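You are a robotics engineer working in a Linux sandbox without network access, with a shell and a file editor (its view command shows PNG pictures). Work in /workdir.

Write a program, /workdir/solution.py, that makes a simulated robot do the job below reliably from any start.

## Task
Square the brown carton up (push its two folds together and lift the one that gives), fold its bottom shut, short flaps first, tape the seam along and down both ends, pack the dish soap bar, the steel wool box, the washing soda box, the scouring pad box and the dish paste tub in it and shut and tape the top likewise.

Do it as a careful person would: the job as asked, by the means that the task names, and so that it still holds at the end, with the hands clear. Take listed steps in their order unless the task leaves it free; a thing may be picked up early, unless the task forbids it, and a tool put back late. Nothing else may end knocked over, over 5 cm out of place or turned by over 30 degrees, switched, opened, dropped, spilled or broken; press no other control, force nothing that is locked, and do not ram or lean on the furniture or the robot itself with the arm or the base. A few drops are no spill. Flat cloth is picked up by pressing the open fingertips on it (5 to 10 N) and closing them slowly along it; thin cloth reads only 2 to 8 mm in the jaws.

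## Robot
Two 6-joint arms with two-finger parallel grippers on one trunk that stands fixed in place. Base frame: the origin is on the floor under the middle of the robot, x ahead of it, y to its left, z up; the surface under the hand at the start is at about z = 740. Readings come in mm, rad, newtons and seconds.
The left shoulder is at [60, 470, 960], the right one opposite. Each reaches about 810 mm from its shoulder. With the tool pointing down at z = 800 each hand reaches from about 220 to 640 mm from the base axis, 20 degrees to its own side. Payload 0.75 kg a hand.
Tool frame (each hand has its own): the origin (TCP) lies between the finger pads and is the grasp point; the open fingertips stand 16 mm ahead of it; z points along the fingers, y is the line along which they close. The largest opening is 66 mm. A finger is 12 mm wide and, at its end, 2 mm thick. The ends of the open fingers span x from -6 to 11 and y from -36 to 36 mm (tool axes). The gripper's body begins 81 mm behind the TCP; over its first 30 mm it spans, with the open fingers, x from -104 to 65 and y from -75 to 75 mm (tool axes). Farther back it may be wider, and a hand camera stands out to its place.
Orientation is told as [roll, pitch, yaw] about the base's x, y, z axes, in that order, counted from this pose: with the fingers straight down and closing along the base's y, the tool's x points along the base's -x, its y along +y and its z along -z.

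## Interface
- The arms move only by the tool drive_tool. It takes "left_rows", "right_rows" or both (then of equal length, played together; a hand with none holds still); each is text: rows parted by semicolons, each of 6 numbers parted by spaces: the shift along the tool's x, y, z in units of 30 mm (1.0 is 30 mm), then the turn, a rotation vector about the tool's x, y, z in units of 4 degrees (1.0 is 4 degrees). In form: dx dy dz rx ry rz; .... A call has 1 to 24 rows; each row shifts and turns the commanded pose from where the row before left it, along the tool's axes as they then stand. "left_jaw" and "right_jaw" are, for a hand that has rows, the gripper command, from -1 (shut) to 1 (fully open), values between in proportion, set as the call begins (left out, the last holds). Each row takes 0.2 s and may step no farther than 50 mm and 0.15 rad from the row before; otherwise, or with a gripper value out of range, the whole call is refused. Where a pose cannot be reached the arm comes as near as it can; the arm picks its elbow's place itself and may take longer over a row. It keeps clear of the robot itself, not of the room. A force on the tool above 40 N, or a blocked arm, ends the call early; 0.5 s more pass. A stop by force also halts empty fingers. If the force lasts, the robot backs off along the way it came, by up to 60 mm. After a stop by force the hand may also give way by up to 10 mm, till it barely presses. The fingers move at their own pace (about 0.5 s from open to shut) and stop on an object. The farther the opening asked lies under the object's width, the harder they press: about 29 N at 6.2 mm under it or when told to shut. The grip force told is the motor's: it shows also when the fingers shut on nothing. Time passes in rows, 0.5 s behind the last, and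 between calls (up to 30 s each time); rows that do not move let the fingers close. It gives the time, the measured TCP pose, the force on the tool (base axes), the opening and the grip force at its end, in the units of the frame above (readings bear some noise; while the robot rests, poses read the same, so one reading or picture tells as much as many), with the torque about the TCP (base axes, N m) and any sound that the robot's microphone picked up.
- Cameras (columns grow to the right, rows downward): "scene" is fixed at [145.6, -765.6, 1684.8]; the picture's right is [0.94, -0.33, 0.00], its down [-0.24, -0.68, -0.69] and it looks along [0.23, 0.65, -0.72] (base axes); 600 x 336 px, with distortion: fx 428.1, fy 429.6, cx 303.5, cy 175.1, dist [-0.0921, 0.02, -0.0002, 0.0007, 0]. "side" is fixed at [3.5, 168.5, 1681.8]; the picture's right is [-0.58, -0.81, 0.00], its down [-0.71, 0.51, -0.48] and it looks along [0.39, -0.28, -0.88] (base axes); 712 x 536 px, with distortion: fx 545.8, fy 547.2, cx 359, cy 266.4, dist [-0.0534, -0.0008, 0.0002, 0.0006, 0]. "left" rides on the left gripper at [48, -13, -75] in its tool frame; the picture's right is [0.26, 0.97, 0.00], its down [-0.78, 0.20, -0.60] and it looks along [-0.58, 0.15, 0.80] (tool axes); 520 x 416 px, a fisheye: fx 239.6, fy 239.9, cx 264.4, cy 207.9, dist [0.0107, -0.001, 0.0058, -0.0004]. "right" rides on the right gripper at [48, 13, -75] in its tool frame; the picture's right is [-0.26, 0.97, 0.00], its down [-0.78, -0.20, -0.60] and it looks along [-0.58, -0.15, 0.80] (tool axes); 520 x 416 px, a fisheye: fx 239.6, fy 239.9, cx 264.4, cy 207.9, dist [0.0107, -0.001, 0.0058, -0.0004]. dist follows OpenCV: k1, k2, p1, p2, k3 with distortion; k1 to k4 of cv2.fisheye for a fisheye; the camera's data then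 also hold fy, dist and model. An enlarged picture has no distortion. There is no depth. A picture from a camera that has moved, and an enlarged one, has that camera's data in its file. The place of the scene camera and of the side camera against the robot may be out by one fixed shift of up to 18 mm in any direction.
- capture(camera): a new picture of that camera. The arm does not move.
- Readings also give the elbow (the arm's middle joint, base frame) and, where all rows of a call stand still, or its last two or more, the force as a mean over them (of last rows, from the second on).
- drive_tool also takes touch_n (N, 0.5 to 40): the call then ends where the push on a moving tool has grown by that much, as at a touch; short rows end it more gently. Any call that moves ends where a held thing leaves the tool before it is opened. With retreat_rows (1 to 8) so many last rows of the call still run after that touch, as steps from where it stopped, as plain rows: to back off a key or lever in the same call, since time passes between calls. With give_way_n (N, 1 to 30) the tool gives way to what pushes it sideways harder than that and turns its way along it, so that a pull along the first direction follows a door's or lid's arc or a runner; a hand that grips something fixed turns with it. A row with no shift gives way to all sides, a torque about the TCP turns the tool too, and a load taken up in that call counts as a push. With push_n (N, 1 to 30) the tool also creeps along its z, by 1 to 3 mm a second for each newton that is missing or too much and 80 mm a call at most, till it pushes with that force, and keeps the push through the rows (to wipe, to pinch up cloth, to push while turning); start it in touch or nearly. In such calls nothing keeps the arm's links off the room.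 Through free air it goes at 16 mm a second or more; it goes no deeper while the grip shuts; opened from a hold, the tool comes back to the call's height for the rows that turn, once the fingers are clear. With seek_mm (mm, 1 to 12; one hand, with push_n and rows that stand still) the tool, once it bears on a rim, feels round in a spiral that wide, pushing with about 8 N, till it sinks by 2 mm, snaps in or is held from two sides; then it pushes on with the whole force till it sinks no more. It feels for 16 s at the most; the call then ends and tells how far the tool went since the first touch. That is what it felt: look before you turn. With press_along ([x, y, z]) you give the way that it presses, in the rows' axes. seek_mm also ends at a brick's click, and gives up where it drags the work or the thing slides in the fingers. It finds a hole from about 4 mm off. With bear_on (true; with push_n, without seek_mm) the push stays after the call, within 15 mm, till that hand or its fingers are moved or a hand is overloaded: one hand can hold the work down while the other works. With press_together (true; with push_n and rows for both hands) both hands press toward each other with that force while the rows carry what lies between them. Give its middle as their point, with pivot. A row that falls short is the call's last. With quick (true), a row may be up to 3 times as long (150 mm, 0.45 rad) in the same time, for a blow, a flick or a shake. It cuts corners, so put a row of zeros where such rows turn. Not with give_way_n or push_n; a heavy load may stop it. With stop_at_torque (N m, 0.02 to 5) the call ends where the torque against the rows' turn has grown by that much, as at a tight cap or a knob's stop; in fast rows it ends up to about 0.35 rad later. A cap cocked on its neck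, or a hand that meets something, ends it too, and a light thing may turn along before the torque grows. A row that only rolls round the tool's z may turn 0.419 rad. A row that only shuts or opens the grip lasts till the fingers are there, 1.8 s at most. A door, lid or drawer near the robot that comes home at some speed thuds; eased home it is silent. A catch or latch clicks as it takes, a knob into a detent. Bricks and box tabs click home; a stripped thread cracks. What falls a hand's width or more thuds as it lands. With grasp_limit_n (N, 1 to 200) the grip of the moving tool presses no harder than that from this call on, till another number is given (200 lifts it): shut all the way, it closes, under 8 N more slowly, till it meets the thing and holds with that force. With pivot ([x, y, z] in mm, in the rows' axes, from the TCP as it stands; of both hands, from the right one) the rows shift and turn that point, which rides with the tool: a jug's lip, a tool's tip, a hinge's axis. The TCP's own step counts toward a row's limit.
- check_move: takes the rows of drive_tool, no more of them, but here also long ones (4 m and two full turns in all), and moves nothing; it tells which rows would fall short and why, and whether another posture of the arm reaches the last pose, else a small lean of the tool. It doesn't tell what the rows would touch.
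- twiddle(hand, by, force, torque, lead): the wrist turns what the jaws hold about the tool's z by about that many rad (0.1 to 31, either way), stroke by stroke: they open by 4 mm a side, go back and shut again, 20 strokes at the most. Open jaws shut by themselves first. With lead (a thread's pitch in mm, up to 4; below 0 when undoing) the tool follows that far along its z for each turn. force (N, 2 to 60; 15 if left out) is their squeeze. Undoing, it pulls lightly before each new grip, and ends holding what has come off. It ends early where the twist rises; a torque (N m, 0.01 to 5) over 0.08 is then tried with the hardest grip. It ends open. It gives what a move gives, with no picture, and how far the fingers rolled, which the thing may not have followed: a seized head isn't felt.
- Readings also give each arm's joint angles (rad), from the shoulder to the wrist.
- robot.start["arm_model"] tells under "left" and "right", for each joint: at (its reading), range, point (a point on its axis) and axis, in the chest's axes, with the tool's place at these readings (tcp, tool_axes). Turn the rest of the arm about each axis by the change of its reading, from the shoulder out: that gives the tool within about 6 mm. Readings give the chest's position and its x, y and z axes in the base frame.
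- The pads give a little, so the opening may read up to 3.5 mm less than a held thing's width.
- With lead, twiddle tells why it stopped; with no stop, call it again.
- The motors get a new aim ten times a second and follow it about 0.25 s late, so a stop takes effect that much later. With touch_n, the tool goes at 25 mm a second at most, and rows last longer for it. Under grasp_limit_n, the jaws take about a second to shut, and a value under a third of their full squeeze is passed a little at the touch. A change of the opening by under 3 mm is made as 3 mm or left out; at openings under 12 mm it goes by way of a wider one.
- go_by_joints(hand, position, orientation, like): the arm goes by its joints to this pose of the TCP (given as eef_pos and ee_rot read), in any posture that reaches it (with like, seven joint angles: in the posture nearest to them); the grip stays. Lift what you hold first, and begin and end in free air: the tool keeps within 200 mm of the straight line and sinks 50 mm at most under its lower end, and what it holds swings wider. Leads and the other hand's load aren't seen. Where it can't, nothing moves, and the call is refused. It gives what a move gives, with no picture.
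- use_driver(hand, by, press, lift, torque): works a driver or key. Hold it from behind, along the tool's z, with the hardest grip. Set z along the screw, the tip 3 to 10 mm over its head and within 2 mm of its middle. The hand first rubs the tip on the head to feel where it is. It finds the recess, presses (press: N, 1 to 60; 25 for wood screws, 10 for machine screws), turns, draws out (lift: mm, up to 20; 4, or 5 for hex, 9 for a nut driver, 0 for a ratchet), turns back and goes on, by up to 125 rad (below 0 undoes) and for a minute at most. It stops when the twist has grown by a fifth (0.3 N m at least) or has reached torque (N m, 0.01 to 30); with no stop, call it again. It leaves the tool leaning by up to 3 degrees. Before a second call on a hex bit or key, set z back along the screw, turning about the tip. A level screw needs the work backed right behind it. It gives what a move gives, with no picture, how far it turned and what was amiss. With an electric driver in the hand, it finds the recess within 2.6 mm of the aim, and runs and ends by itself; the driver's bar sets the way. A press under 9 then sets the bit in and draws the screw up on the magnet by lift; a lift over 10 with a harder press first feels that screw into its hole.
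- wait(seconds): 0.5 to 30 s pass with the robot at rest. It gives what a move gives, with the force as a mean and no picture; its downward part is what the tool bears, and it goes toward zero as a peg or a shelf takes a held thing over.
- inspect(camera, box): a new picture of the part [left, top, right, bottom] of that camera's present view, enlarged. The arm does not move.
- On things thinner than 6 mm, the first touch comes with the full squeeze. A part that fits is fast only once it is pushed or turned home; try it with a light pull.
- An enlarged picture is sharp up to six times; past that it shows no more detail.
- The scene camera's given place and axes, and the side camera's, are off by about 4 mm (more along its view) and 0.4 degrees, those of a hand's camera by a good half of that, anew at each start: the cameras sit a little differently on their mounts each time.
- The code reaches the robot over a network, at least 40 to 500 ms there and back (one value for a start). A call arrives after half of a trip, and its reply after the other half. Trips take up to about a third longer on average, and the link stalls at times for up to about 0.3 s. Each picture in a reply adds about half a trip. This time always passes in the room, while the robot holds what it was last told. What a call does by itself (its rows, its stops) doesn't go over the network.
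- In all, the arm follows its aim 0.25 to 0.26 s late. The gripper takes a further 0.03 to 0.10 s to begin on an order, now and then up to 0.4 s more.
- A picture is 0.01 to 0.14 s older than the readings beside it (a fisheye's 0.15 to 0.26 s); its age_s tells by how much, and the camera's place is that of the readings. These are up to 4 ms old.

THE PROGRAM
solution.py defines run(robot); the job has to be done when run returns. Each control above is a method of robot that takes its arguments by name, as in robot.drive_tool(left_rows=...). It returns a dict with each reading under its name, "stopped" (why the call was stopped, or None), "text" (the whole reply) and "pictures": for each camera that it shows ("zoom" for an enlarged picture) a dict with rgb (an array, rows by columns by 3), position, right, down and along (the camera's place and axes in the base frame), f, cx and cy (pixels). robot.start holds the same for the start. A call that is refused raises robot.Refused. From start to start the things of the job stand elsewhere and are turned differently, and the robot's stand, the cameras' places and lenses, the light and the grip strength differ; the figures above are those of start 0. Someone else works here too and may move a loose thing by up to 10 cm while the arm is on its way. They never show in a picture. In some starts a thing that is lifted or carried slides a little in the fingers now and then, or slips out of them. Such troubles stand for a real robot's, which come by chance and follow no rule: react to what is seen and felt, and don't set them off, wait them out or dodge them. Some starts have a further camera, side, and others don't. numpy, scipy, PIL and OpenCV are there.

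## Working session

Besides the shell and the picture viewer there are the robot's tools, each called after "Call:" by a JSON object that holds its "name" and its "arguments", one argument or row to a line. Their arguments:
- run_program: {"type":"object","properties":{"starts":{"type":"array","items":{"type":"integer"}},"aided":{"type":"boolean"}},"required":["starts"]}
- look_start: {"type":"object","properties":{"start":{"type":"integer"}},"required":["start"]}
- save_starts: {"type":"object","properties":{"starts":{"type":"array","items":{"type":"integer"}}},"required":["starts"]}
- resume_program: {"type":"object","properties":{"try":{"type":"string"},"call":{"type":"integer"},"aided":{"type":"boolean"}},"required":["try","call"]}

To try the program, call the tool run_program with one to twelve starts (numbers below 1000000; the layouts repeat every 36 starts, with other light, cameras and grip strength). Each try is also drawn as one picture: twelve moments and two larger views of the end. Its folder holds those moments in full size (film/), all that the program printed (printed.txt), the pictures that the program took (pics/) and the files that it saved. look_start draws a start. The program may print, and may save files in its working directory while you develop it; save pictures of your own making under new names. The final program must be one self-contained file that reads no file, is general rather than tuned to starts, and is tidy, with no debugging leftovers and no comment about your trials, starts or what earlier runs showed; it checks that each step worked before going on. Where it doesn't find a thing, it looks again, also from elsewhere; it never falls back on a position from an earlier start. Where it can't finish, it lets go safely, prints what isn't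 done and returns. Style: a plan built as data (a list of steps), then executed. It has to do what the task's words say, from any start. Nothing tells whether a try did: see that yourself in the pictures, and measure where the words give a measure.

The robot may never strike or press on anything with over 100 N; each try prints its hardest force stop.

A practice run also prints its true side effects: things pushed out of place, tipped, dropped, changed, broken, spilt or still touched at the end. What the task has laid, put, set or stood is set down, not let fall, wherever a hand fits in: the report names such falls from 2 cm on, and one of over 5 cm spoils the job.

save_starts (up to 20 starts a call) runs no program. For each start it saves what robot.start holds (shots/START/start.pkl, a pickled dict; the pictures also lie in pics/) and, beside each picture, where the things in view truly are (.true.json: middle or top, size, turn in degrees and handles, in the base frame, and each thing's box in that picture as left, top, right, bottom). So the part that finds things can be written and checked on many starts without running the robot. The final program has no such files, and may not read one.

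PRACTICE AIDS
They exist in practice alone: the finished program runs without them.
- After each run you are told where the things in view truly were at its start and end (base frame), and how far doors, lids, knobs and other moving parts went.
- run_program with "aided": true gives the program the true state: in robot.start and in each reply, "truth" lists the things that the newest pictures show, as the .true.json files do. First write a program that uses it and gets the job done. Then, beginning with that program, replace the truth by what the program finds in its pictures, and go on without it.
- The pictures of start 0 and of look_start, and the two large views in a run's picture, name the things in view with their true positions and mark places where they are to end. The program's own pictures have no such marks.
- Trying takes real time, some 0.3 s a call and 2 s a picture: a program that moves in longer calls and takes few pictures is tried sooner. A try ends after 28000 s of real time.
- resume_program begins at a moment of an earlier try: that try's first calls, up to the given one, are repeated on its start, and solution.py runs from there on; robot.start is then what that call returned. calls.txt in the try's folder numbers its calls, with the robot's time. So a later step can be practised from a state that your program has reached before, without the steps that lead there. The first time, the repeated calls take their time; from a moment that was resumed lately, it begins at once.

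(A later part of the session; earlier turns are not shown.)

```bash
cd /workdir && for s in 20 9 4; do echo "=== $s"; cut -c1-250 runs/069_start$s/log.txt | grep -v "eyes #.*\(soap\|soda\|wool\|pad\|tub:\|survey\)" | grep -v "^      rigid" | sed -n '4,200p' | awk '/== 2 /{p=1} p' | grep -v "^== \|eyes.*standing.* [01]\.[89]" | cut -c1-215; done
```

```text
=== 20
#61 up: l[411.6 135.9 742. ] d[4.8 5.4 0.9] F[-5. 12.  6.] r[416.9 -61.6 880.9] d[ 6.3  7.3 31.3] F[-6. -4. 21.] Lw=97 box[410.   38.  816.5] 90 tilt2
   eyes #73 lying carton: [414.85, 31.83, 89.72, 91.93] 0.91 469
#80 pinched: l[320.5  48.1 890. ] d[ 1.5 -4.1  4.5] F[-1.  1.  6.] Kb=-9 box[416.  29. 814.] 89 tilt0
#92 over: l[371.4 113.  878.2] d[ 1.1  0.1 -2.1] F[  4. -13.  10.] r[371.  -46.2 876.6] d[ 1.3 -0.4 -3.7] F[ 8. 19.  6.] Lb=148 Rb=147 box[367.5  33.  861. ] 90
   eyes #99 tape gun: [652.91, 14.06, 89.71] 0.99 116
#104 swung: r[ 576.  -142.4  769.7] d[ 2.2  2.  -2.3] F[ 8.  5. -4.] Lb=89 Rb=89 box[367.5  33.  861. ] 90
   eyes #107 tape gun: [646.35, 16.77, 64.47] 0.99 120
#118 turned: l[394.  108.5 953.5] d[-1.1  0.6  0.5] F[-6.  6.  0.] Lb=89 Rb=89 box[363.   39.  861.5] 137
#124 right folded: l[400.8 114.  952.5] d[5.4 5.8 2.5] F[-0.  8. 16.] r[334.6  39.6 915.5] d[ 0.7 -2.8  0.5] F[-5. -4. 21.] Kb=4 Fb=90 Lb=90 Rb=90 box[371.  46. 861.] 137
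   eyes #128 standing carton: [373.26, 48.02, 136.03, -0.4, 90.0, 88.75, 89.9] 0.78 183
  IKWARN #129 left near 290 far 593 room 0.43 q4 1.27 dq 0.17 [-0.44, 0.79, 0.61, -0.84, 1.69, -0.06]
#134 left folded: l[421.4  27.1 911.1] d[-1.5  2.2 -3.8] F[-1.  5. 22.] r[335.5  40.4 915.4] d[ 1.6 -2.1  0.4] F[-0. -2. 20.] Kb=90 Fb=90 Lb=90 Rb=90 Kt=8 box[371.   45.5 861. ] 137
#138 held: l[405.3   4.8 911.6] d[-1.3  1.3 -2.3] F[ 8. -6. 12.] r[ 300.9   15.5 1015.5] d[-1.  -1.8 -3.9] F[ 2.  3. -3.] Kb=89 Fb=90 Lb=95 Rb=91 Kt=6 box[369.5  45.5 861. ] 137
   eyes #142 tape gun: [646.21, 15.42, 64.4] 0.99 120
#149 gripped: l[404.5   5.2 912. ] d[-2.1  1.7 -1.9] F[ 6. -6. 10.] r[619.1 -98.1 766.3] d[-1.3 -0.6 -1.6] F[-10.  -4.   5.] Kb=89 Fb=90 Lb=95 Rb=91 box[369.   45.5 861. ] 137
   eyes #156 held gun: [-0.0, -0.03, -0.0, 8.05, 1.65, -4.5] 0.74 104 [483.21, -194.52, 844.27]
#157 plumb: l[402.8   0.2 911.8] d[-2.2  0.2 -2.2] F[-9.  8. 17.] r[ 461.  -168.2 1071.5] d[-0.6  2.1 -3.5] F[ 8.  4. -4.] Kb=88 Fb=90 Lb=95 Rb=91 Kt=4 box[367.  43. 862.] 137
#160 roll -140 25: l[402.9   0.1 911.6] d[-2.1  0.1 -2.3] F[-6.  7. 18.] r[ 321.   105.9 1157.7] d[-5.6  1.2  0.6] F[ -4. -10.  -9.] Kb=88 Fb=90 Lb=95 Rb=91 box[367.5  43.  862. ] 137
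#162 roll -108 -58: l[403.1  -0.3 911.6] d[-2.  -0.4 -2.2] F[-4.  2. 17.] r[ 347.3   84.9 1067.7] d[-2.   2.9 -6.3] F[-2. 10. -5.] Kb=88 Fb=90 Lb=95 Rb=91 box[368.   42.5 861.5] 137
#164 roll -108 -15: l[403.2  -0.5 911.6] d[-1.9 -0.6 -2.2] F[-4.  3. 19.] r[ 353.9   79.9 1114.1] d[ 4.4 -2.  -2.9] F[-2.  3. -9.] Kb=88 Fb=90 Lb=95 Rb=91 box[368.5  42.5 861.5] 137
#166 roll -104 -58: l[403.4  -0.6 911.6] d[-1.7 -0.7 -2.3] F[-3.  1. 19.] r[ 352.9   78.6 1069.5] d[ 0.6 -0.6 -4.5] F[-1. 15. -2.] Kb=88 Fb=90 Lb=95 Rb=91 box[368.5  41.5 861.5] 137
#168 roll -104 -15: l[403.5  -0.7 911.6] d[-1.6 -0.8 -2.3] F[-2.  3. 18.] r[ 360.6   75.2 1112.3] d[ 8.1 -3.8 -4.6] F[-2.  4. -9.] Kb=88 Fb=90 Lb=95 Rb=91 box[368.5  41.5 861.5] 137
#170 roll -100 -58: l[403.6  -0.9 911.6] d[-1.5 -0.9 -2.2] F[-1.  1. 19.] r[ 359.6   73.6 1069.3] d[ 4.4 -2.6 -4.6] F[-0. 16. -1.] Kb=88 Fb=90 Lb=95 Rb=91 box[368.5  41.5 861. ] 137
#172 roll -100 -15: l[404.   -1.  911.3] d[-1.2 -1.  -2.6] F[-3.  1. 18.] r[ 367.2   69.9 1112.7] d[11.7 -6.2 -4.1] F[-2.  5. -9.] Kb=88 Fb=90 Lb=95 Rb=91 box[368.5  41.5 861.5] 137
  [173] heard: rip
#174 roll -85 14: l[404.   -0.9 911.3] d[-1.2 -0.9 -2.6] F[-3.  0. 19.] r[ 345.6   83.7 1140.9] d[-6.   4.1 -9.9] F[-5. -4. -2.] Kb=88 Fb=90 Lb=95 Rb=91 box[368.5  41.5 861. ] 137
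#176 roll -30 14: l[403.6  -1.3 911.3] d[-1.5 -1.3 -2.6] F[-1. -1. 19.] r[ 358.2   72.9 1143.9] d[ -9.6   9.5 -11.1] F[-2.  5. -4.] Kb=88 Fb=90 Lb=95 Rb=91 box[368.  41. 861.] 137
  [177] heard: rip
#180 roll 108 14: l[437.6  50.3 906.9] d[-1.9  1.5 -7.1] F[ 3. -3. 20.] r[ 555.6 -124.7 1098.6] d[  2.2  -4.3 -11.5] F[-9. -3. -6.] Kb=90 Fb=53 Lb=91 Rb=90 Lw=93 box[443.   61.5 861. ] 169
#182 roll 132 12: l[437.5  50.3 906.9] d[-2.   1.5 -7.1] F[ 2. -2. 20.] r[ 603.9 -170.3 1064.2] d[-0.5  0.5  3.5] F[-8. -1. -4.] Kb=90 Fb=53 Lb=91 Rb=90 Lw=93 box[443.   61.5 861. ] 169
#184 roll 108 -10: l[437.5  50.3 906.8] d[-2.   1.5 -7.2] F[ 1. -2. 20.] r[ 602.5 -164.3  961. ] d[-9.6 14.6 -6.3] F[11.  1. -7.] Kb=90 Fb=53 Lb=91 Rb=90 Lw=93 box[443.   61.5 861. ] 169
#186 roll 108 -58: l[437.5  50.3 906.8] d[-2.   1.5 -7.2] F[ 1. -1. 20.] r[ 600.1 -162.7  912.9] d[-11.9  16.3  -6.1] F[-5. -1. -2.] Kb=90 Fb=53 Lb=91 Rb=90 Lw=93 box[443.   61.5 861. ] 169
#188 roll 104 -10: l[437.5  50.3 906.8] d[-2.   1.5 -7.2] F[ 0. -2. 21.] r[ 597.6 -156.6  960.7] d[-11.5  19.5  -6.6] F[ 8.  2. -9.] Kb=90 Fb=53 Lb=91 Rb=90 Lw=93 box[443.   61.5 861. ] 169
#190 roll 104 -58: l[437.5  50.1 906.8] d[-2.   1.4 -7.2] F[-0. -1. 20.] r[ 595.  -155.7  913.2] d[-14.   20.5  -5.9] F[-6. -1. -1.] Kb=90 Fb=53 Lb=91 Rb=90 Lw=93 box[443.   61.5 861. ] 169
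#192 roll 100 -10: l[437.4  50.2 906.8] d[-2.1  1.4 -7.2] F[ 1. -1. 20.] r[ 592.7 -148.8  961.1] d[-13.4  24.5  -6.2] F[11.  1. -9.] Kb=90 Fb=53 Lb=91 Rb=90 Lw=93 box[443.   61.5 861. ] 169
#194 roll 100 -58: l[437.5  50.2 906.8] d[-2.1  1.4 -7.2] F[-0. -1. 20.] r[ 588.3 -149.3  916.3] d[-17.6  24.   -2.9] F[-0. -0. -2.] Kb=90 Fb=53 Lb=91 Rb=90 Lw=93 box[443.   61.5 861. ] 169
#197 roll 215 -20: l[437.5  50.2 906.7] d[-2.1  1.4 -7.3] F[ 0. -1. 19.] r[ 565.  -129.4 1114.4] d[ 0.3  2.1 -2.6] F[ 1. -1. -7.] Kb=90 Fb=53 Lb=91 Rb=90 Lw=93 box[443.   61.5 861. ] 169
#201 tilted: r[ 635.5  -64.3 1011.1] d[-0.   1.6 -1.1] F[-10.  -5.  -3.] Kb=53 Fb=53 Lb=89 Rb=89 box[444.5  65.5 861. ] 169
#203 standing: r[642.4 -54.2 988.4] d[ 2.3  2.6 20.2] F[-8. -4.  7.] Kb=53 Fb=53 Lb=89 Rb=89 box[444.5  65.5 861. ] 169
#205 leaning: r[622.8 -94.4 979.6] d[ 2.   2.9 43. ] F[ 5.  2. 10.] Kb=53 Fb=53 Lb=89 Rb=89 box[444.5  65.5 861. ] 169
#208 lying: r[619.9 -97.  765. ] d[-0.6  0.6 -3. ] F[-11.  -6.   2.] Kb=53 Fb=53 Lb=89 Rb=89
   eyes #212 tape gun: [649.52, 23.91, 63.78] 0.99 120
   eyes #215 standing carton: [435.06, 67.39, 148.26, 81.16, 90.1, 89.77, 90.0] 0.17 68
   eyes #215 standing carton: [448.23, 64.16, 168.82, 87.91, 90.0, 91.75, 89.89] 0.66 268
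   eyes #217 tape: [[-9.0, -9.0, -9.0]]
   eyes #217 tape: [[0.28, 0.0, 0.02, 0.02, 0.01, -0.0, 0.0, -0.01, -0.02, 0.02], [-0.01, -0.0, 0.02, 0.01, -0.0, 0.01, 0.01, 0.01, 0.0, 0.01], [-9.0, -9.0, -9.0, -9.0, -9.0, -9.0, -9.0, -9.0, -9.0, -9.0]]
   eyes #217 tape: [[-9.0, -9.0, -9.0]]
  IKWARN #218 right near 314 far 652 room 0.12 q4 1.08 dq 0.40 [0.82, 1.1, 0.2, 0.03, 1.33, -0.05]
  IKWARN #219 right near 588 far 614 room 0.08 q4 1.29 dq 0.01 [0.82, 1.14, 0.2, 0.03, 1.29, -0.05]
  IKWARN #220 right near 413 far 601 room 0.22 q4 0.61 dq 0.27 [0.82, 1.0, 0.46, 0.04, 1.16, -0.06]
#231 squeezed: l[354.9 120.8 829.2] d[3.8 0.8 1.1] F[-4. 18.  0.] r[391.  -82.5 827. ] d[ 2.1 -3.1 -1.1] F[ -2. -18.   2.] Lb=89 Rb=89 box[370.  20. 861.] 101
#233 lifted: l[351.1 121.2 863.3] d[ 0.   1.2 -4.6] F[ 1. 10. -8.] r[390.3 -81.4 865.3] d[ 1.5 -2.  -2.7] F[  2. -11.  -5.] Lb=89 Rb=89 Lt=3 box[370.5  20.  893.5] 103
#235 half: l[360.2 116.8 867.2] d[ 0.8  0.7 -0.7] F[-5. 13.  4.] r[380.1 -88.4 863.5] d[ 1.7 -2.5 -4.4] F[ 8. -8. -4.] Lb=89 Rb=89 Lt=4 box[339.   12.  867.5] 96 tilt1
#237 rolled: l[368.5 112.5 865.7] d[ 0.5  1.  -2.2] F[-5. 12.  4.] r[369.  -93.6 864.4] d[ 1.1 -2.  -3.6] F[ 8. -9. -4.] Lb=89 Rb=89 Lt=4 box[365.5  10.  837. ] 88
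#239 set: l[370.9 111.9 829.7] d[3.  0.4 3.6] F[-5. 11.  9.] r[366.2 -94.3 824.3] d[-1.7 -2.8 -1.7] F[ -4. -14.   4.] Kb=83 Lb=90 Rb=90 Lt=3 box[367.5   9.  802.5] 87
   eyes #243 standing carton: [326.47, 12.69, 90.2, 16.63, -2.51, -2.81, 2.82] 0.24 82
   eyes #243 standing carton: [304.18, 28.0, 62.13, 6.11, -2.64, -0.22, 1.4] 0.2 53
   eyes #253 standing carton: [323.08, 12.44, 89.26, 4.76, 2.27, -9.46, -4.59] 0.25 151
TROUBLE in 12 turn the carton over : the standing carton was not found
=== 9
#61 up: l[417.1  89.6 743.6] d[6.5 8.2 2.5] F[-6. 14.  7.] r[ 416.6 -108.6  882.2] d[ 6.4  9.4 32.7] F[-6. -2. 25.] Lw=97 box[413.5  -8.5 816.5] 89 tilt2
   eyes #73 lying carton: [414.89, -15.94, 89.16, 92.02] 0.89 459
#81 pinched: l[321.8   2.3 890.1] d[ 2.5 -3.   4.7] F[-1.  2.  7.] Kb=-9 box[415.5 -20.  814. ] 88 tilt0
   eyes #88 standing carton: [350.01, 33.8, 90.47, 1.31, 1.35, -0.02, 2.38] 1.0 324
#95 over: l[349.9 113.9 879.6] d[ 0.5  0.6 -0.6] F[  3. -11.  12.] r[351.9 -46.6 878.4] d[ 1.2 -1.  -1.9] F[ 6. 19.  5.] Lb=148 Rb=147 box[349.   33.5 861. ] 90
   eyes #100 standing carton: [350.91, 34.35, 90.24, 1.39, 90.84, -0.12, 88.83] 1.0 351
   eyes #102 tape gun: [654.41, -40.41, 86.69] 0.99 116
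#107 swung: r[ 577.1 -201.   769.8] d[ 1.9 -2.1 -2.1] F[ 8.  1. -4.] Lb=90 box[349.  34. 861.] 90
   eyes #110 tape gun: [647.8, -38.66, 64.89] 0.98 118
#121 turned: l[371.9 108.  952.5] d[-0.2  0.1 -0.5] F[ 7. -7. -1.] Lb=90 Rb=89 box[343.   36.5 862. ] 137
#128 right folded: l[377.2 115.6 950.5] d[5.  7.4 0.5] F[5. 4. 7.] r[310.4  42.2 916.7] d[-0.6 -0.2  1.7] F[-5. -6. 22.] Kb=3 Fb=90 Lb=90 Rb=90 box[348.5  45.5 861. ] 137
   eyes #132 standing carton: [347.37, 47.38, 136.1, 0.53, 90.0, 93.34, 90.57] 0.73 160
#138 left folded: l[398.4  23.9 913. ] d[ 1.3 -0.2 -2.1] F[10. -3. 24.] r[312.3  43.  916.8] d[1.4 0.5 1.8] F[-2. -3. 21.] Kb=90 Fb=90 Lb=90 Rb=90 Kt=5 box[345.5  42.5 861. ] 137
#142 held: l[381.9   2.2 913.6] d[ 1.1 -0.6 -0.4] F[ 8. -6. 11.] r[ 273.7   17.3 1018.6] d[-2.4  0.6 -0.9] F[ 3.  7. -0.] Kb=90 Fb=90 Lb=94 Rb=91 Kt=4 box[344.5  41.5 861. ] 137
   eyes #144 standing carton: [348.41, 43.37, 135.74, 90.59, 89.89, 87.71, 90.0] 0.78 130
   eyes #146 tape gun: [647.83, -38.66, 64.91] 0.96 116
#155 gripped: l[381.3   2.9 913.7] d[ 0.4  0.1 -0.3] F[ 4. -4.  9.] r[ 623.4 -152.4  768.6] d[ 0.3 -0.6  0.6] F[-2. -1. -0.] Kb=90 Fb=90 Lb=94 Rb=91 box[344.5  42.  861. ] 137
   eyes #163 held gun: [-0.0, -0.06, -0.0, 3.44, 2.96, -2.55] 0.63 90 [465.13, -192.6, 852.4]
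#164 plumb: l[380.9  -1.9 913.7] d[-0.6 -0.6 -0.3] F[-10.   9.  15.] r[ 436.3 -172.6 1075.4] d[-3.4 -1.4  0.3] F[ 5.  3. -5.] Kb=88 Fb=90 Lb=94 Rb=91 box[344.   40.5 862.5] 137
#167 roll -140 25: l[381.2  -2.3 913.8] d[-0.3 -1.  -0.2] F[-7.  6. 17.] r[ 292.4  102.2 1156.7] d[-8.   0.3  3.5] F[ -4.  -8. -10.] Kb=88 Fb=90 Lb=94 Rb=91 box[344.5  40.  862.5] 137
#169 roll -108 -58: l[382.1  -2.6 913.4] d[ 0.6 -1.2 -0.6] F[-3.  2. 15.] r[ 322.4   79.2 1069.1] d[-1.1 -0.2 -1. ] F[-1. 12. -4.] Kb=88 Fb=90 Lb=94 Rb=91 box[344.5  38.5 861.5] 138
#171 roll -108 -15: l[382.3  -2.7 913.4] d[ 0.8 -1.3 -0.6] F[-4.  2. 16.] r[ 328.4   76.3 1114.9] d[ 4.6 -3.   1.8] F[-1.  2. -9.] Kb=88 Fb=90 Lb=94 Rb=91 box[345.   38.5 861. ] 138
#173 roll -104 -58: l[382.5  -2.9 913.4] d[ 1.  -1.5 -0.6] F[-2.  1. 15.] r[ 326.2   74.2 1070.1] d[-0.2 -2.4  0. ] F[-3. 13. -2.] Kb=88 Fb=90 Lb=94 Rb=91 box[345.  38. 861.] 138
  [174] heard: rip
#175 roll -104 -15: l[382.6  -3.1 913.4] d[ 1.1 -1.7 -0.6] F[-2.  1. 16.] r[ 333.1   71.6 1114.5] d[ 6.4 -4.9  1.3] F[ -3.   5. -10.] Kb=88 Fb=90 Lb=94 Rb=91 box[345.  38. 861.] 138
  [176] heard: rip
#177 roll -85 14: l[382.4  -3.  913.2] d[ 0.9 -1.6 -0.8] F[-2.  2. 17.] r[ 324.1   75.7 1147.9] d[-2.3 -1.   1. ] F[-4. -7. -1.] Kb=90 Fb=90 Lb=94 Rb=91 box[345.  38. 861.] 138
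  [178] heard: rip
#179 roll -30 14: l[382.4  -3.  913.2] d[ 0.9 -1.6 -0.8] F[-1.  1. 17.] r[ 343.    59.7 1151.9] d[-0.4 -0.4  0.8] F[ 0.  1. -2.] Kb=90 Fb=90 Lb=94 Rb=91 box[345.  38. 861.] 138
  [181] heard: rip, rip, rip
  [182] heard: rip, rip, rip
#183 roll 108 14: l[415.2  48.4 913.7] d[-0.3  0.7 -0.4] F[-2.  3. 21.] r[ 530.9 -125.2 1103.8] d[ 2.3 -4.9 -2.8] F[-8. -3. -5.] Kb=90 Fb=90 Lb=92 Rb=91 box[345.  37. 861.] 138
#185 roll 132 12: l[415.2  48.4 913.7] d[-0.3  0.7 -0.4] F[-2.  2. 20.] r[ 579.7 -169.4 1068.2] d[ 0.4  0.1 10.4] F[-10.  -2.  -4.] Kb=90 Fb=90 Lb=92 Rb=91 box[345.  37. 861.] 138
  [186] heard: rip
#187 roll 108 -10: l[415.1  48.5 913.7] d[-0.4  0.7 -0.4] F[-3.  4. 22.] r[ 595.6 -184.8  974.3] d[ 8.2 -7.7  8.5] F[17. -7. -7.] Kb=90 Fb=90 Lb=91 Rb=91 box[345.  37. 861.] 138
  [188] heard: rip
#189 roll 108 -58: l[415.   48.5 913.8] d[-0.5  0.7 -0.3] F[-2.  2. 21.] r[ 590.8 -178.7  922.7] d[ 3.7 -1.5  5.3] F[ 2. -6. -1.] Kb=90 Fb=90 Lb=90 Rb=91 box[344.5  37.  861. ] 138
  [191] heard: snap
#192 roll 215 -20: l[415.2  48.4 913.7] d[-0.3  0.7 -0.4] F[-1.  3. 20.] r[ 538.6 -131.1 1116.1] d[-2.6  1.4  2.9] F[ 2.  1. -7.] Kb=90 Fb=90 Lb=90 Rb=91 box[345.  37. 861.] 138
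#196 tilted: r[ 637.7 -120.5 1012.8] d[-0.3 -0.3  4.4] F[-10.  -3.  -3.] Kb=90 Fb=90 Lb=90 Rb=90 box[345.5  38.  861. ] 139
#198 standing: r[ 644.  -110.8  971.6] d[1.6 0.3 7.2] F[-8. -3. -2.] Kb=90 Lb=90 Rb=90 box[345.5  38.  861. ] 139
#200 leaning: r[ 626.5 -150.3  957.7] d[ 3.1  1.4 24.4] F[6. 2. 1.] Kb=90 Lb=90 Rb=90 box[345.5  38.  861. ] 139
#203 lying: r[ 626.4 -149.9  773.8] d[3.2 1.9 5.7] F[-11.  -4.   4.] Kb=90 Lb=90 Rb=90 box[345.5  38.  861. ] 139
   eyes #207 tape gun: [652.78, -29.68, 65.15] 0.97 117
   eyes #215 tape: [[0.87, 0.88, 0.12], [-9.0, -9.0, -9.0]]
   eyes #215 tape: [[0.69, 0.7, 0.76, 0.76, 0.75, 0.79, 0.76, 0.77, 0.77, 0.75], [0.58, 0.59, 0.59, 0.62, 0.63, 0.62, -9.0, -9.0, -9.0, -9.0], [0.25, 0.25, 0.15, 0.08, 0.12, 0.3, 0.3, 0.29, -9.0, -9.0], [-9.0, -9.0,
   eyes #215 tape: [[0.21, 0.2, 0.19], [-9.0, -9.0, -9.0]]
  [224] left hand out of reach, approached as far as the arm can: row 20 (row 20: the arm would meet the robot's body; short by 3.0 mm and 0.0 rad)
  [229] left hand out of reach, approached as far as the arm can: row 1 (row 1: the arm would meet the robot's body; short by 9.0 mm and 0.017 rad)
  REFUSED go_by_joints it found no way there; nothing moved
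#231 squeezed: l[314.2 143.6 859.2] d[-0.1  0.1 -0.1] F[0. 0. 2.] r[352.3 -94.8 849.4] d[-0.9 -0.2 -1.5] F[ 1. -1.  2.] Kb=90 Fb=90 Lb=90 Rb=90 box[332.5  26.5 861. ] 99
#233 lifted: l[319.8 126.9 860.1] d[ 0.8  1.4 -7.7] F[-5. 18. -5.] r[348.8 -78.2 860. ] d[-1.9 -3.1 -7.9] F[  2. -14.  -5.] Kb=90 Fb=90 Lb=90 Rb=90 box[341.  26. 862.] 100
#235 half: l[333.4 119.1 864. ] d[ 1.3  0.4 -3.9] F[-5. 18.  8.] r[347.8 -87.  860.5] d[-0.  -3.3 -7.3] F[  7. -11.  -5.] Kb=90 Fb=90 Lb=90 Rb=90 box[333.  16. 868.] 97 tilt85
#237 rolled: l[345.3 111.8 863.4] d[ 0.3  0.3 -4.6] F[-6. 15.  8.] r[345.  -95.1 860.4] d[-0.  -3.4 -7.4] F[  5. -11.  -5.] Kb=90 Fb=90 Lb=90 Rb=90 box[329.5   9.  872. ] 92 tilt81
#239 set: l[349.1 111.8 829. ] d[4.1 0.3 2.9] F[-4. 14. 12.] r[344.  -94.8 821.6] d[-1.2 -3.2 -4.2] F[ -2. -14.   4.] Kb=90 Lb=90 Rb=90 Lt=3 box[330.5   9.5 861. ] 93
  [248] stopped in row 2 (left hand): the force on the tool passed its limit at 48 N (the readings are from after the stop); the commanded pose is now the measured one
  [251] stopped in row 2 (left hand): the force on the tool passed its limit at 48 N (the readings are from after the stop); the commanded pose is now the measured one
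#252 turned: l[307.2  78.  913.4] d[0. 0. 0.] F[0. 1. 3.] r[ 333.6 -205.2 1080.7] d[0. 0. 0.] F[0. 0. 0.] Kb=90 Fb=90 Lb=90 Rb=90 Kt=-13 box[250.   42.5 858. ] 89 tilt89
   eyes #257 standing carton: [223.13, 27.66, 179.5, 3.46, 2.04, 1.45, 6.23] 0.58 137
   eyes #267 standing carton: [286.73, 27.54, 180.65, 0.64, -7.99, 3.4, -7.25] 0.21 139
   eyes #267 standing carton: [222.6, 27.1, 180.04, -1.01, 2.04, 3.61, 4.83] 0.41 193
TROUBLE in 13 place it for packing : the standing carton was not found
=== 4
#69 up: l[415.   80.8 743.4] d[7.  6.1 2.3] F[-5. 14.  8.] r[ 420.8 -118.   881.4] d[ 6.6  6.7 32. ] F[-6. -4. 25.] Lw=97 box[421.  -14.5 816.5] 92 tilt2
  IKWARN #71 left near 357 far 586 room 0.40 q4 0.81 dq 0.22 [-0.91, 0.82, 0.86, -0.27, 1.08, -2.5]
   eyes #81 lying carton: [418.73, -27.48, 91.81, 91.84] 0.87 462
#90 pinched: l[323.7 -13.8 889.5] d[ 1.6 -3.2  4.1] F[0. 3. 5.] Kb=-8 box[425. -26. 814.] 91 tilt0
#104 over: l[346.9 113.7 879. ] d[ 0.4  1.5 -1.2] F[ 1. -9.  8.] r[347.2 -46.2 877.7] d[ 0.8  0.5 -2.5] F[ 6. 16.  7.] Lb=148 Rb=147 box[351.   36.5 861. ] 90
   eyes #111 tape gun: [625.06, -45.22, 80.73] 0.99 120
#117 swung: r[ 545.5 -205.4  768. ] d[-0.4 -1.7 -3.9] F[ 8.  2. -5.] Lb=89 box[351.5  35.  861. ] 90
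   eyes #120 tape gun: [621.23, -42.51, 63.92] 0.99 120
#132 turned: l[371.6 107.7 954. ] d[-0.5 -0.3  1. ] F[-4.  6.  0.] Lb=89 Rb=89 box[345.   41.  861.5] 137
#139 right folded: l[376.  109.7 953. ] d[3.8 1.6 3. ] F[-2.  4. 20.] r[313.4  42.  916.3] d[ 2.4 -0.6  1.2] F[-1. -1. 21.] Fb=90 Lb=90 Rb=90 Ft=5 box[350.  44. 861.] 137
#149 left folded: l[395.4  18.6 912.6] d[ 0.6  1.  -2.4] F[ 5. -2. 22.] r[314.3  42.1 915.4] d[ 3.2 -0.5  0.3] F[-2. -3. 20.] Kb=90 Fb=90 Lb=91 Rb=91 box[345.  38. 861.] 137
#153 held: l[381.1  -0.6 913.5] d[ 2.3  3.5 -0.4] F[ 9. -7. 12.] r[ 273.3    9.2 1017.1] d[-0.7  0.5 -2.4] F[ 2.  6. -2.] Kb=90 Fb=90 Lb=93 Rb=91 box[345.5  40.  861. ] 137
   eyes #155 standing carton: [347.96, 43.52, 136.5, 90.34, 89.8, 88.71, 90.0] 0.64 108
   eyes #155 standing carton: [348.01, 43.57, 136.54, 90.33, 89.8, 88.7, 90.0] 0.64 108
   eyes #160 standing carton: [342.93, 40.39, 133.72, 90.77, 90.56, 90.0, 90.0] 0.66 213
   eyes #162 tape gun: [621.19, -42.8, 63.86] 0.99 120
#172 gripped: l[379.9   0.2 913.5] d[ 1.1  4.2 -0.4] F[ 4. -1. 10.] r[ 592.1 -156.3  764.9] d[-2.1 -0.8 -3.1] F[ 9.  4. -0.] Kb=90 Fb=90 Lb=92 Rb=91 box[344.5  40.5 861. ] 137
   eyes #180 held gun: [-0.01, -0.01, -0.0, 4.28, 1.06, -2.1] 0.65 91 [450.08, -205.51, 847.38]
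#181 plumb: l[377.2  -3.1 913.1] d[ 2.7  2.5 -0.8] F[-5.  5. 15.] r[ 425.8 -177.9 1072.7] d[-0.8 -0.5 -2.2] F[ 3.  3. -6.] Kb=90 Fb=90 Lb=92 Rb=91 box[342.5  38.  861. ] 137
#184 roll -140 25: l[377.4  -3.1 913. ] d[ 2.9  2.4 -0.9] F[-3.  4. 15.] r[ 289.2   99.8 1155.8] d[-4.8  1.4 -0.3] F[-2. -9. -8.] Kb=90 Fb=90 Lb=92 Rb=91 box[342.5  38.  861. ] 137
#186 roll -108 -58: l[377.6  -3.1 913.2] d[ 3.1  2.5 -0.8] F[-1.  2. 15.] r[ 313.8   77.5 1069.2] d[-2.3  2.3 -3.8] F[-2. 13. -3.] Kb=90 Fb=90 Lb=92 Rb=91 box[342.5  38.  861. ] 137
#188 roll -108 -15: l[377.7  -3.2 913.1] d[ 3.2  2.4 -0.9] F[-1.  2. 17.] r[ 320.4   73.2 1113.3] d[ 4.  -1.8 -2.7] F[-1.  4. -7.] Kb=90 Fb=90 Lb=92 Rb=91 box[342.5  38.  861. ] 137
#190 roll -104 -58: l[377.7  -3.3 912.9] d[ 3.2  2.3 -1.1] F[ 0.  1. 16.] r[ 321.4   71.7 1068.4] d[ 2.4 -0.5 -4.5] F[-3. 15. -4.] Kb=90 Fb=90 Lb=92 Rb=91 box[342.5  38.  861. ] 137
#192 roll -104 -15: l[377.7  -3.4 912.9] d[ 3.2  2.2 -1.1] F[-0.  1. 17.] r[ 327.9   68.9 1112.4] d[ 8.7 -3.1 -3.4] F[-1.  7. -7.] Kb=90 Fb=90 Lb=92 Rb=91 box[342.5  38.  861. ] 137
#194 roll -100 -58: l[377.8  -3.4 912.9] d[ 3.3  2.2 -1.1] F[ 1. -1. 17.] r[ 326.4   67.1 1069.9] d[ 4.5 -2.1 -3. ] F[-3. 12. -5.] Kb=90 Fb=90 Lb=92 Rb=91 box[343.  38. 861.] 137
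#196 roll -100 -15: l[377.8  -3.5 912.9] d[ 3.3  2.1 -1.1] F[ 1.  1. 17.] r[ 334.4   63.2 1112.7] d[12.2 -5.8 -3.1] F[-2.  5. -9.] Kb=90 Fb=90 Lb=92 Rb=91 box[343.  38. 861.] 137
  [197] heard: rip
#198 roll -85 14: l[377.9  -3.5 912.9] d[ 3.4  2.1 -1.1] F[ 0.  0. 17.] r[ 311.5   75.6 1142.7] d[-6.9  3.1 -6.9] F[-4. -6. -2.] Kb=90 Fb=90 Lb=92 Rb=91 box[343.  38. 861.] 137
  [199] heard: rip
#200 roll -30 14: l[377.6  -3.7 912.8] d[ 3.1  1.9 -1.1] F[ 0.  2. 17.] r[ 333.1   55.7 1153.5] d[-1.8  0.2 -0.4] F[-0.  1. -0.] Kb=90 Fb=90 Lb=92 Rb=91 box[342.5  37.5 861. ] 137
  [201] heard: rip
  [202] heard: rip, rip, rip, rip
  [203] heard: rip, rip
#204 roll 108 14: l[407.8  43.  913.5] d[-2.3  0.6 -0.6] F[-2.  4. 23.] r[ 515.6 -134.6 1109.2] d[ 1.1 -2.3 -0.5] F[-7. -2. -2.] Kb=90 Fb=90 Lb=90 Rb=90 box[346.   40.5 861. ] 137
#206 roll 132 12: l[408.  43. 913.] d[-2.1  0.6 -1.1] F[-2.  3. 23.] r[ 563.  -182.6 1067.7] d[-1.   1.5  7.2] F[-9. -2. -4.] Kb=90 Fb=90 Lb=90 Rb=90 box[346.  41. 861.] 137
  [207] heard: rip
#208 roll 108 -10: l[408.  43. 913.] d[-2.1  0.6 -1.1] F[-4.  6. 24.] r[ 574.7 -196.   968.7] d[ 2.4 -3.5  1.1] F[13. -5. -8.] Kb=90 Fb=90 Lb=90 Rb=90 box[346.  41. 861.] 137
#210 roll 108 -58: l[408.  43. 913.] d[-2.1  0.6 -1.1] F[-3.  5. 21.] r[ 572.  -193.3  921.4] d[-0.1 -0.9  2. ] F[ 1. -5. -1.] Kb=90 Fb=90 Lb=90 Rb=90 box[346.  41. 861.] 137
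  [212] heard: snap
#213 roll 215 -20: l[408.2  42.9 913. ] d[-1.9  0.5 -1.1] F[-3.  4. 22.] r[ 525.4 -141.7 1114.3] d[-0.4  2.5 -1.5] F[ 2.  0. -8.] Kb=90 Fb=90 Lb=90 Rb=90 box[346.5  40.5 861. ] 137
#217 tilted: r[ 607.2 -124.1 1011.3] d[-2.5 -0.1  0.6] F[-9. -4. -2.] Kb=90 Fb=90 Lb=90 Rb=90 box[ 396.  308. 1005.] 104 tilt30
#219 standing: r[ 614.3 -114.3  978.7] d[ 0.   0.7 12.1] F[-8. -4.  3.] Kb=90 Fb=90 Lb=90 Rb=90 box[ 396.   308.5 1005. ] 104 tilt30
#221 leaning: r[ 596.4 -154.2  961.9] d[ 1.9  1.1 26.8] F[3. 1. 6.] Kb=90 Fb=90 Lb=90 Rb=90 box[ 396.   308.5 1005. ] 104 tilt30
#224 lying: r[ 596.3 -157.   769.5] d[ 2.  -1.5  1.5] F[-5. -3.  3.] Kb=90 Fb=90 Lb=90 Rb=90 box[ 396.   309.  1005.5] 104 tilt30
   eyes #228 tape gun: [630.09, -30.16, 63.99] 0.99 120
   eyes #231 standing carton: [370.72, 66.82, 134.34, 88.66, 90.0, 90.0, 90.0] 0.05 18
   eyes #231 standing carton: [482.66, 80.13, 123.58, 90.0, 90.0, 90.06, 90.0] 0.14 54
   eyes #241 standing carton: [378.98, 87.69, 137.19, 88.82, 90.0, 86.84, 90.0] 0.06 46
   eyes #241 standing carton: [440.63, 34.89, 122.61, 90.0, 90.0, 89.67, 89.96] 0.1 72
TROUBLE in 11 check the tape : the standing carton was not found
```

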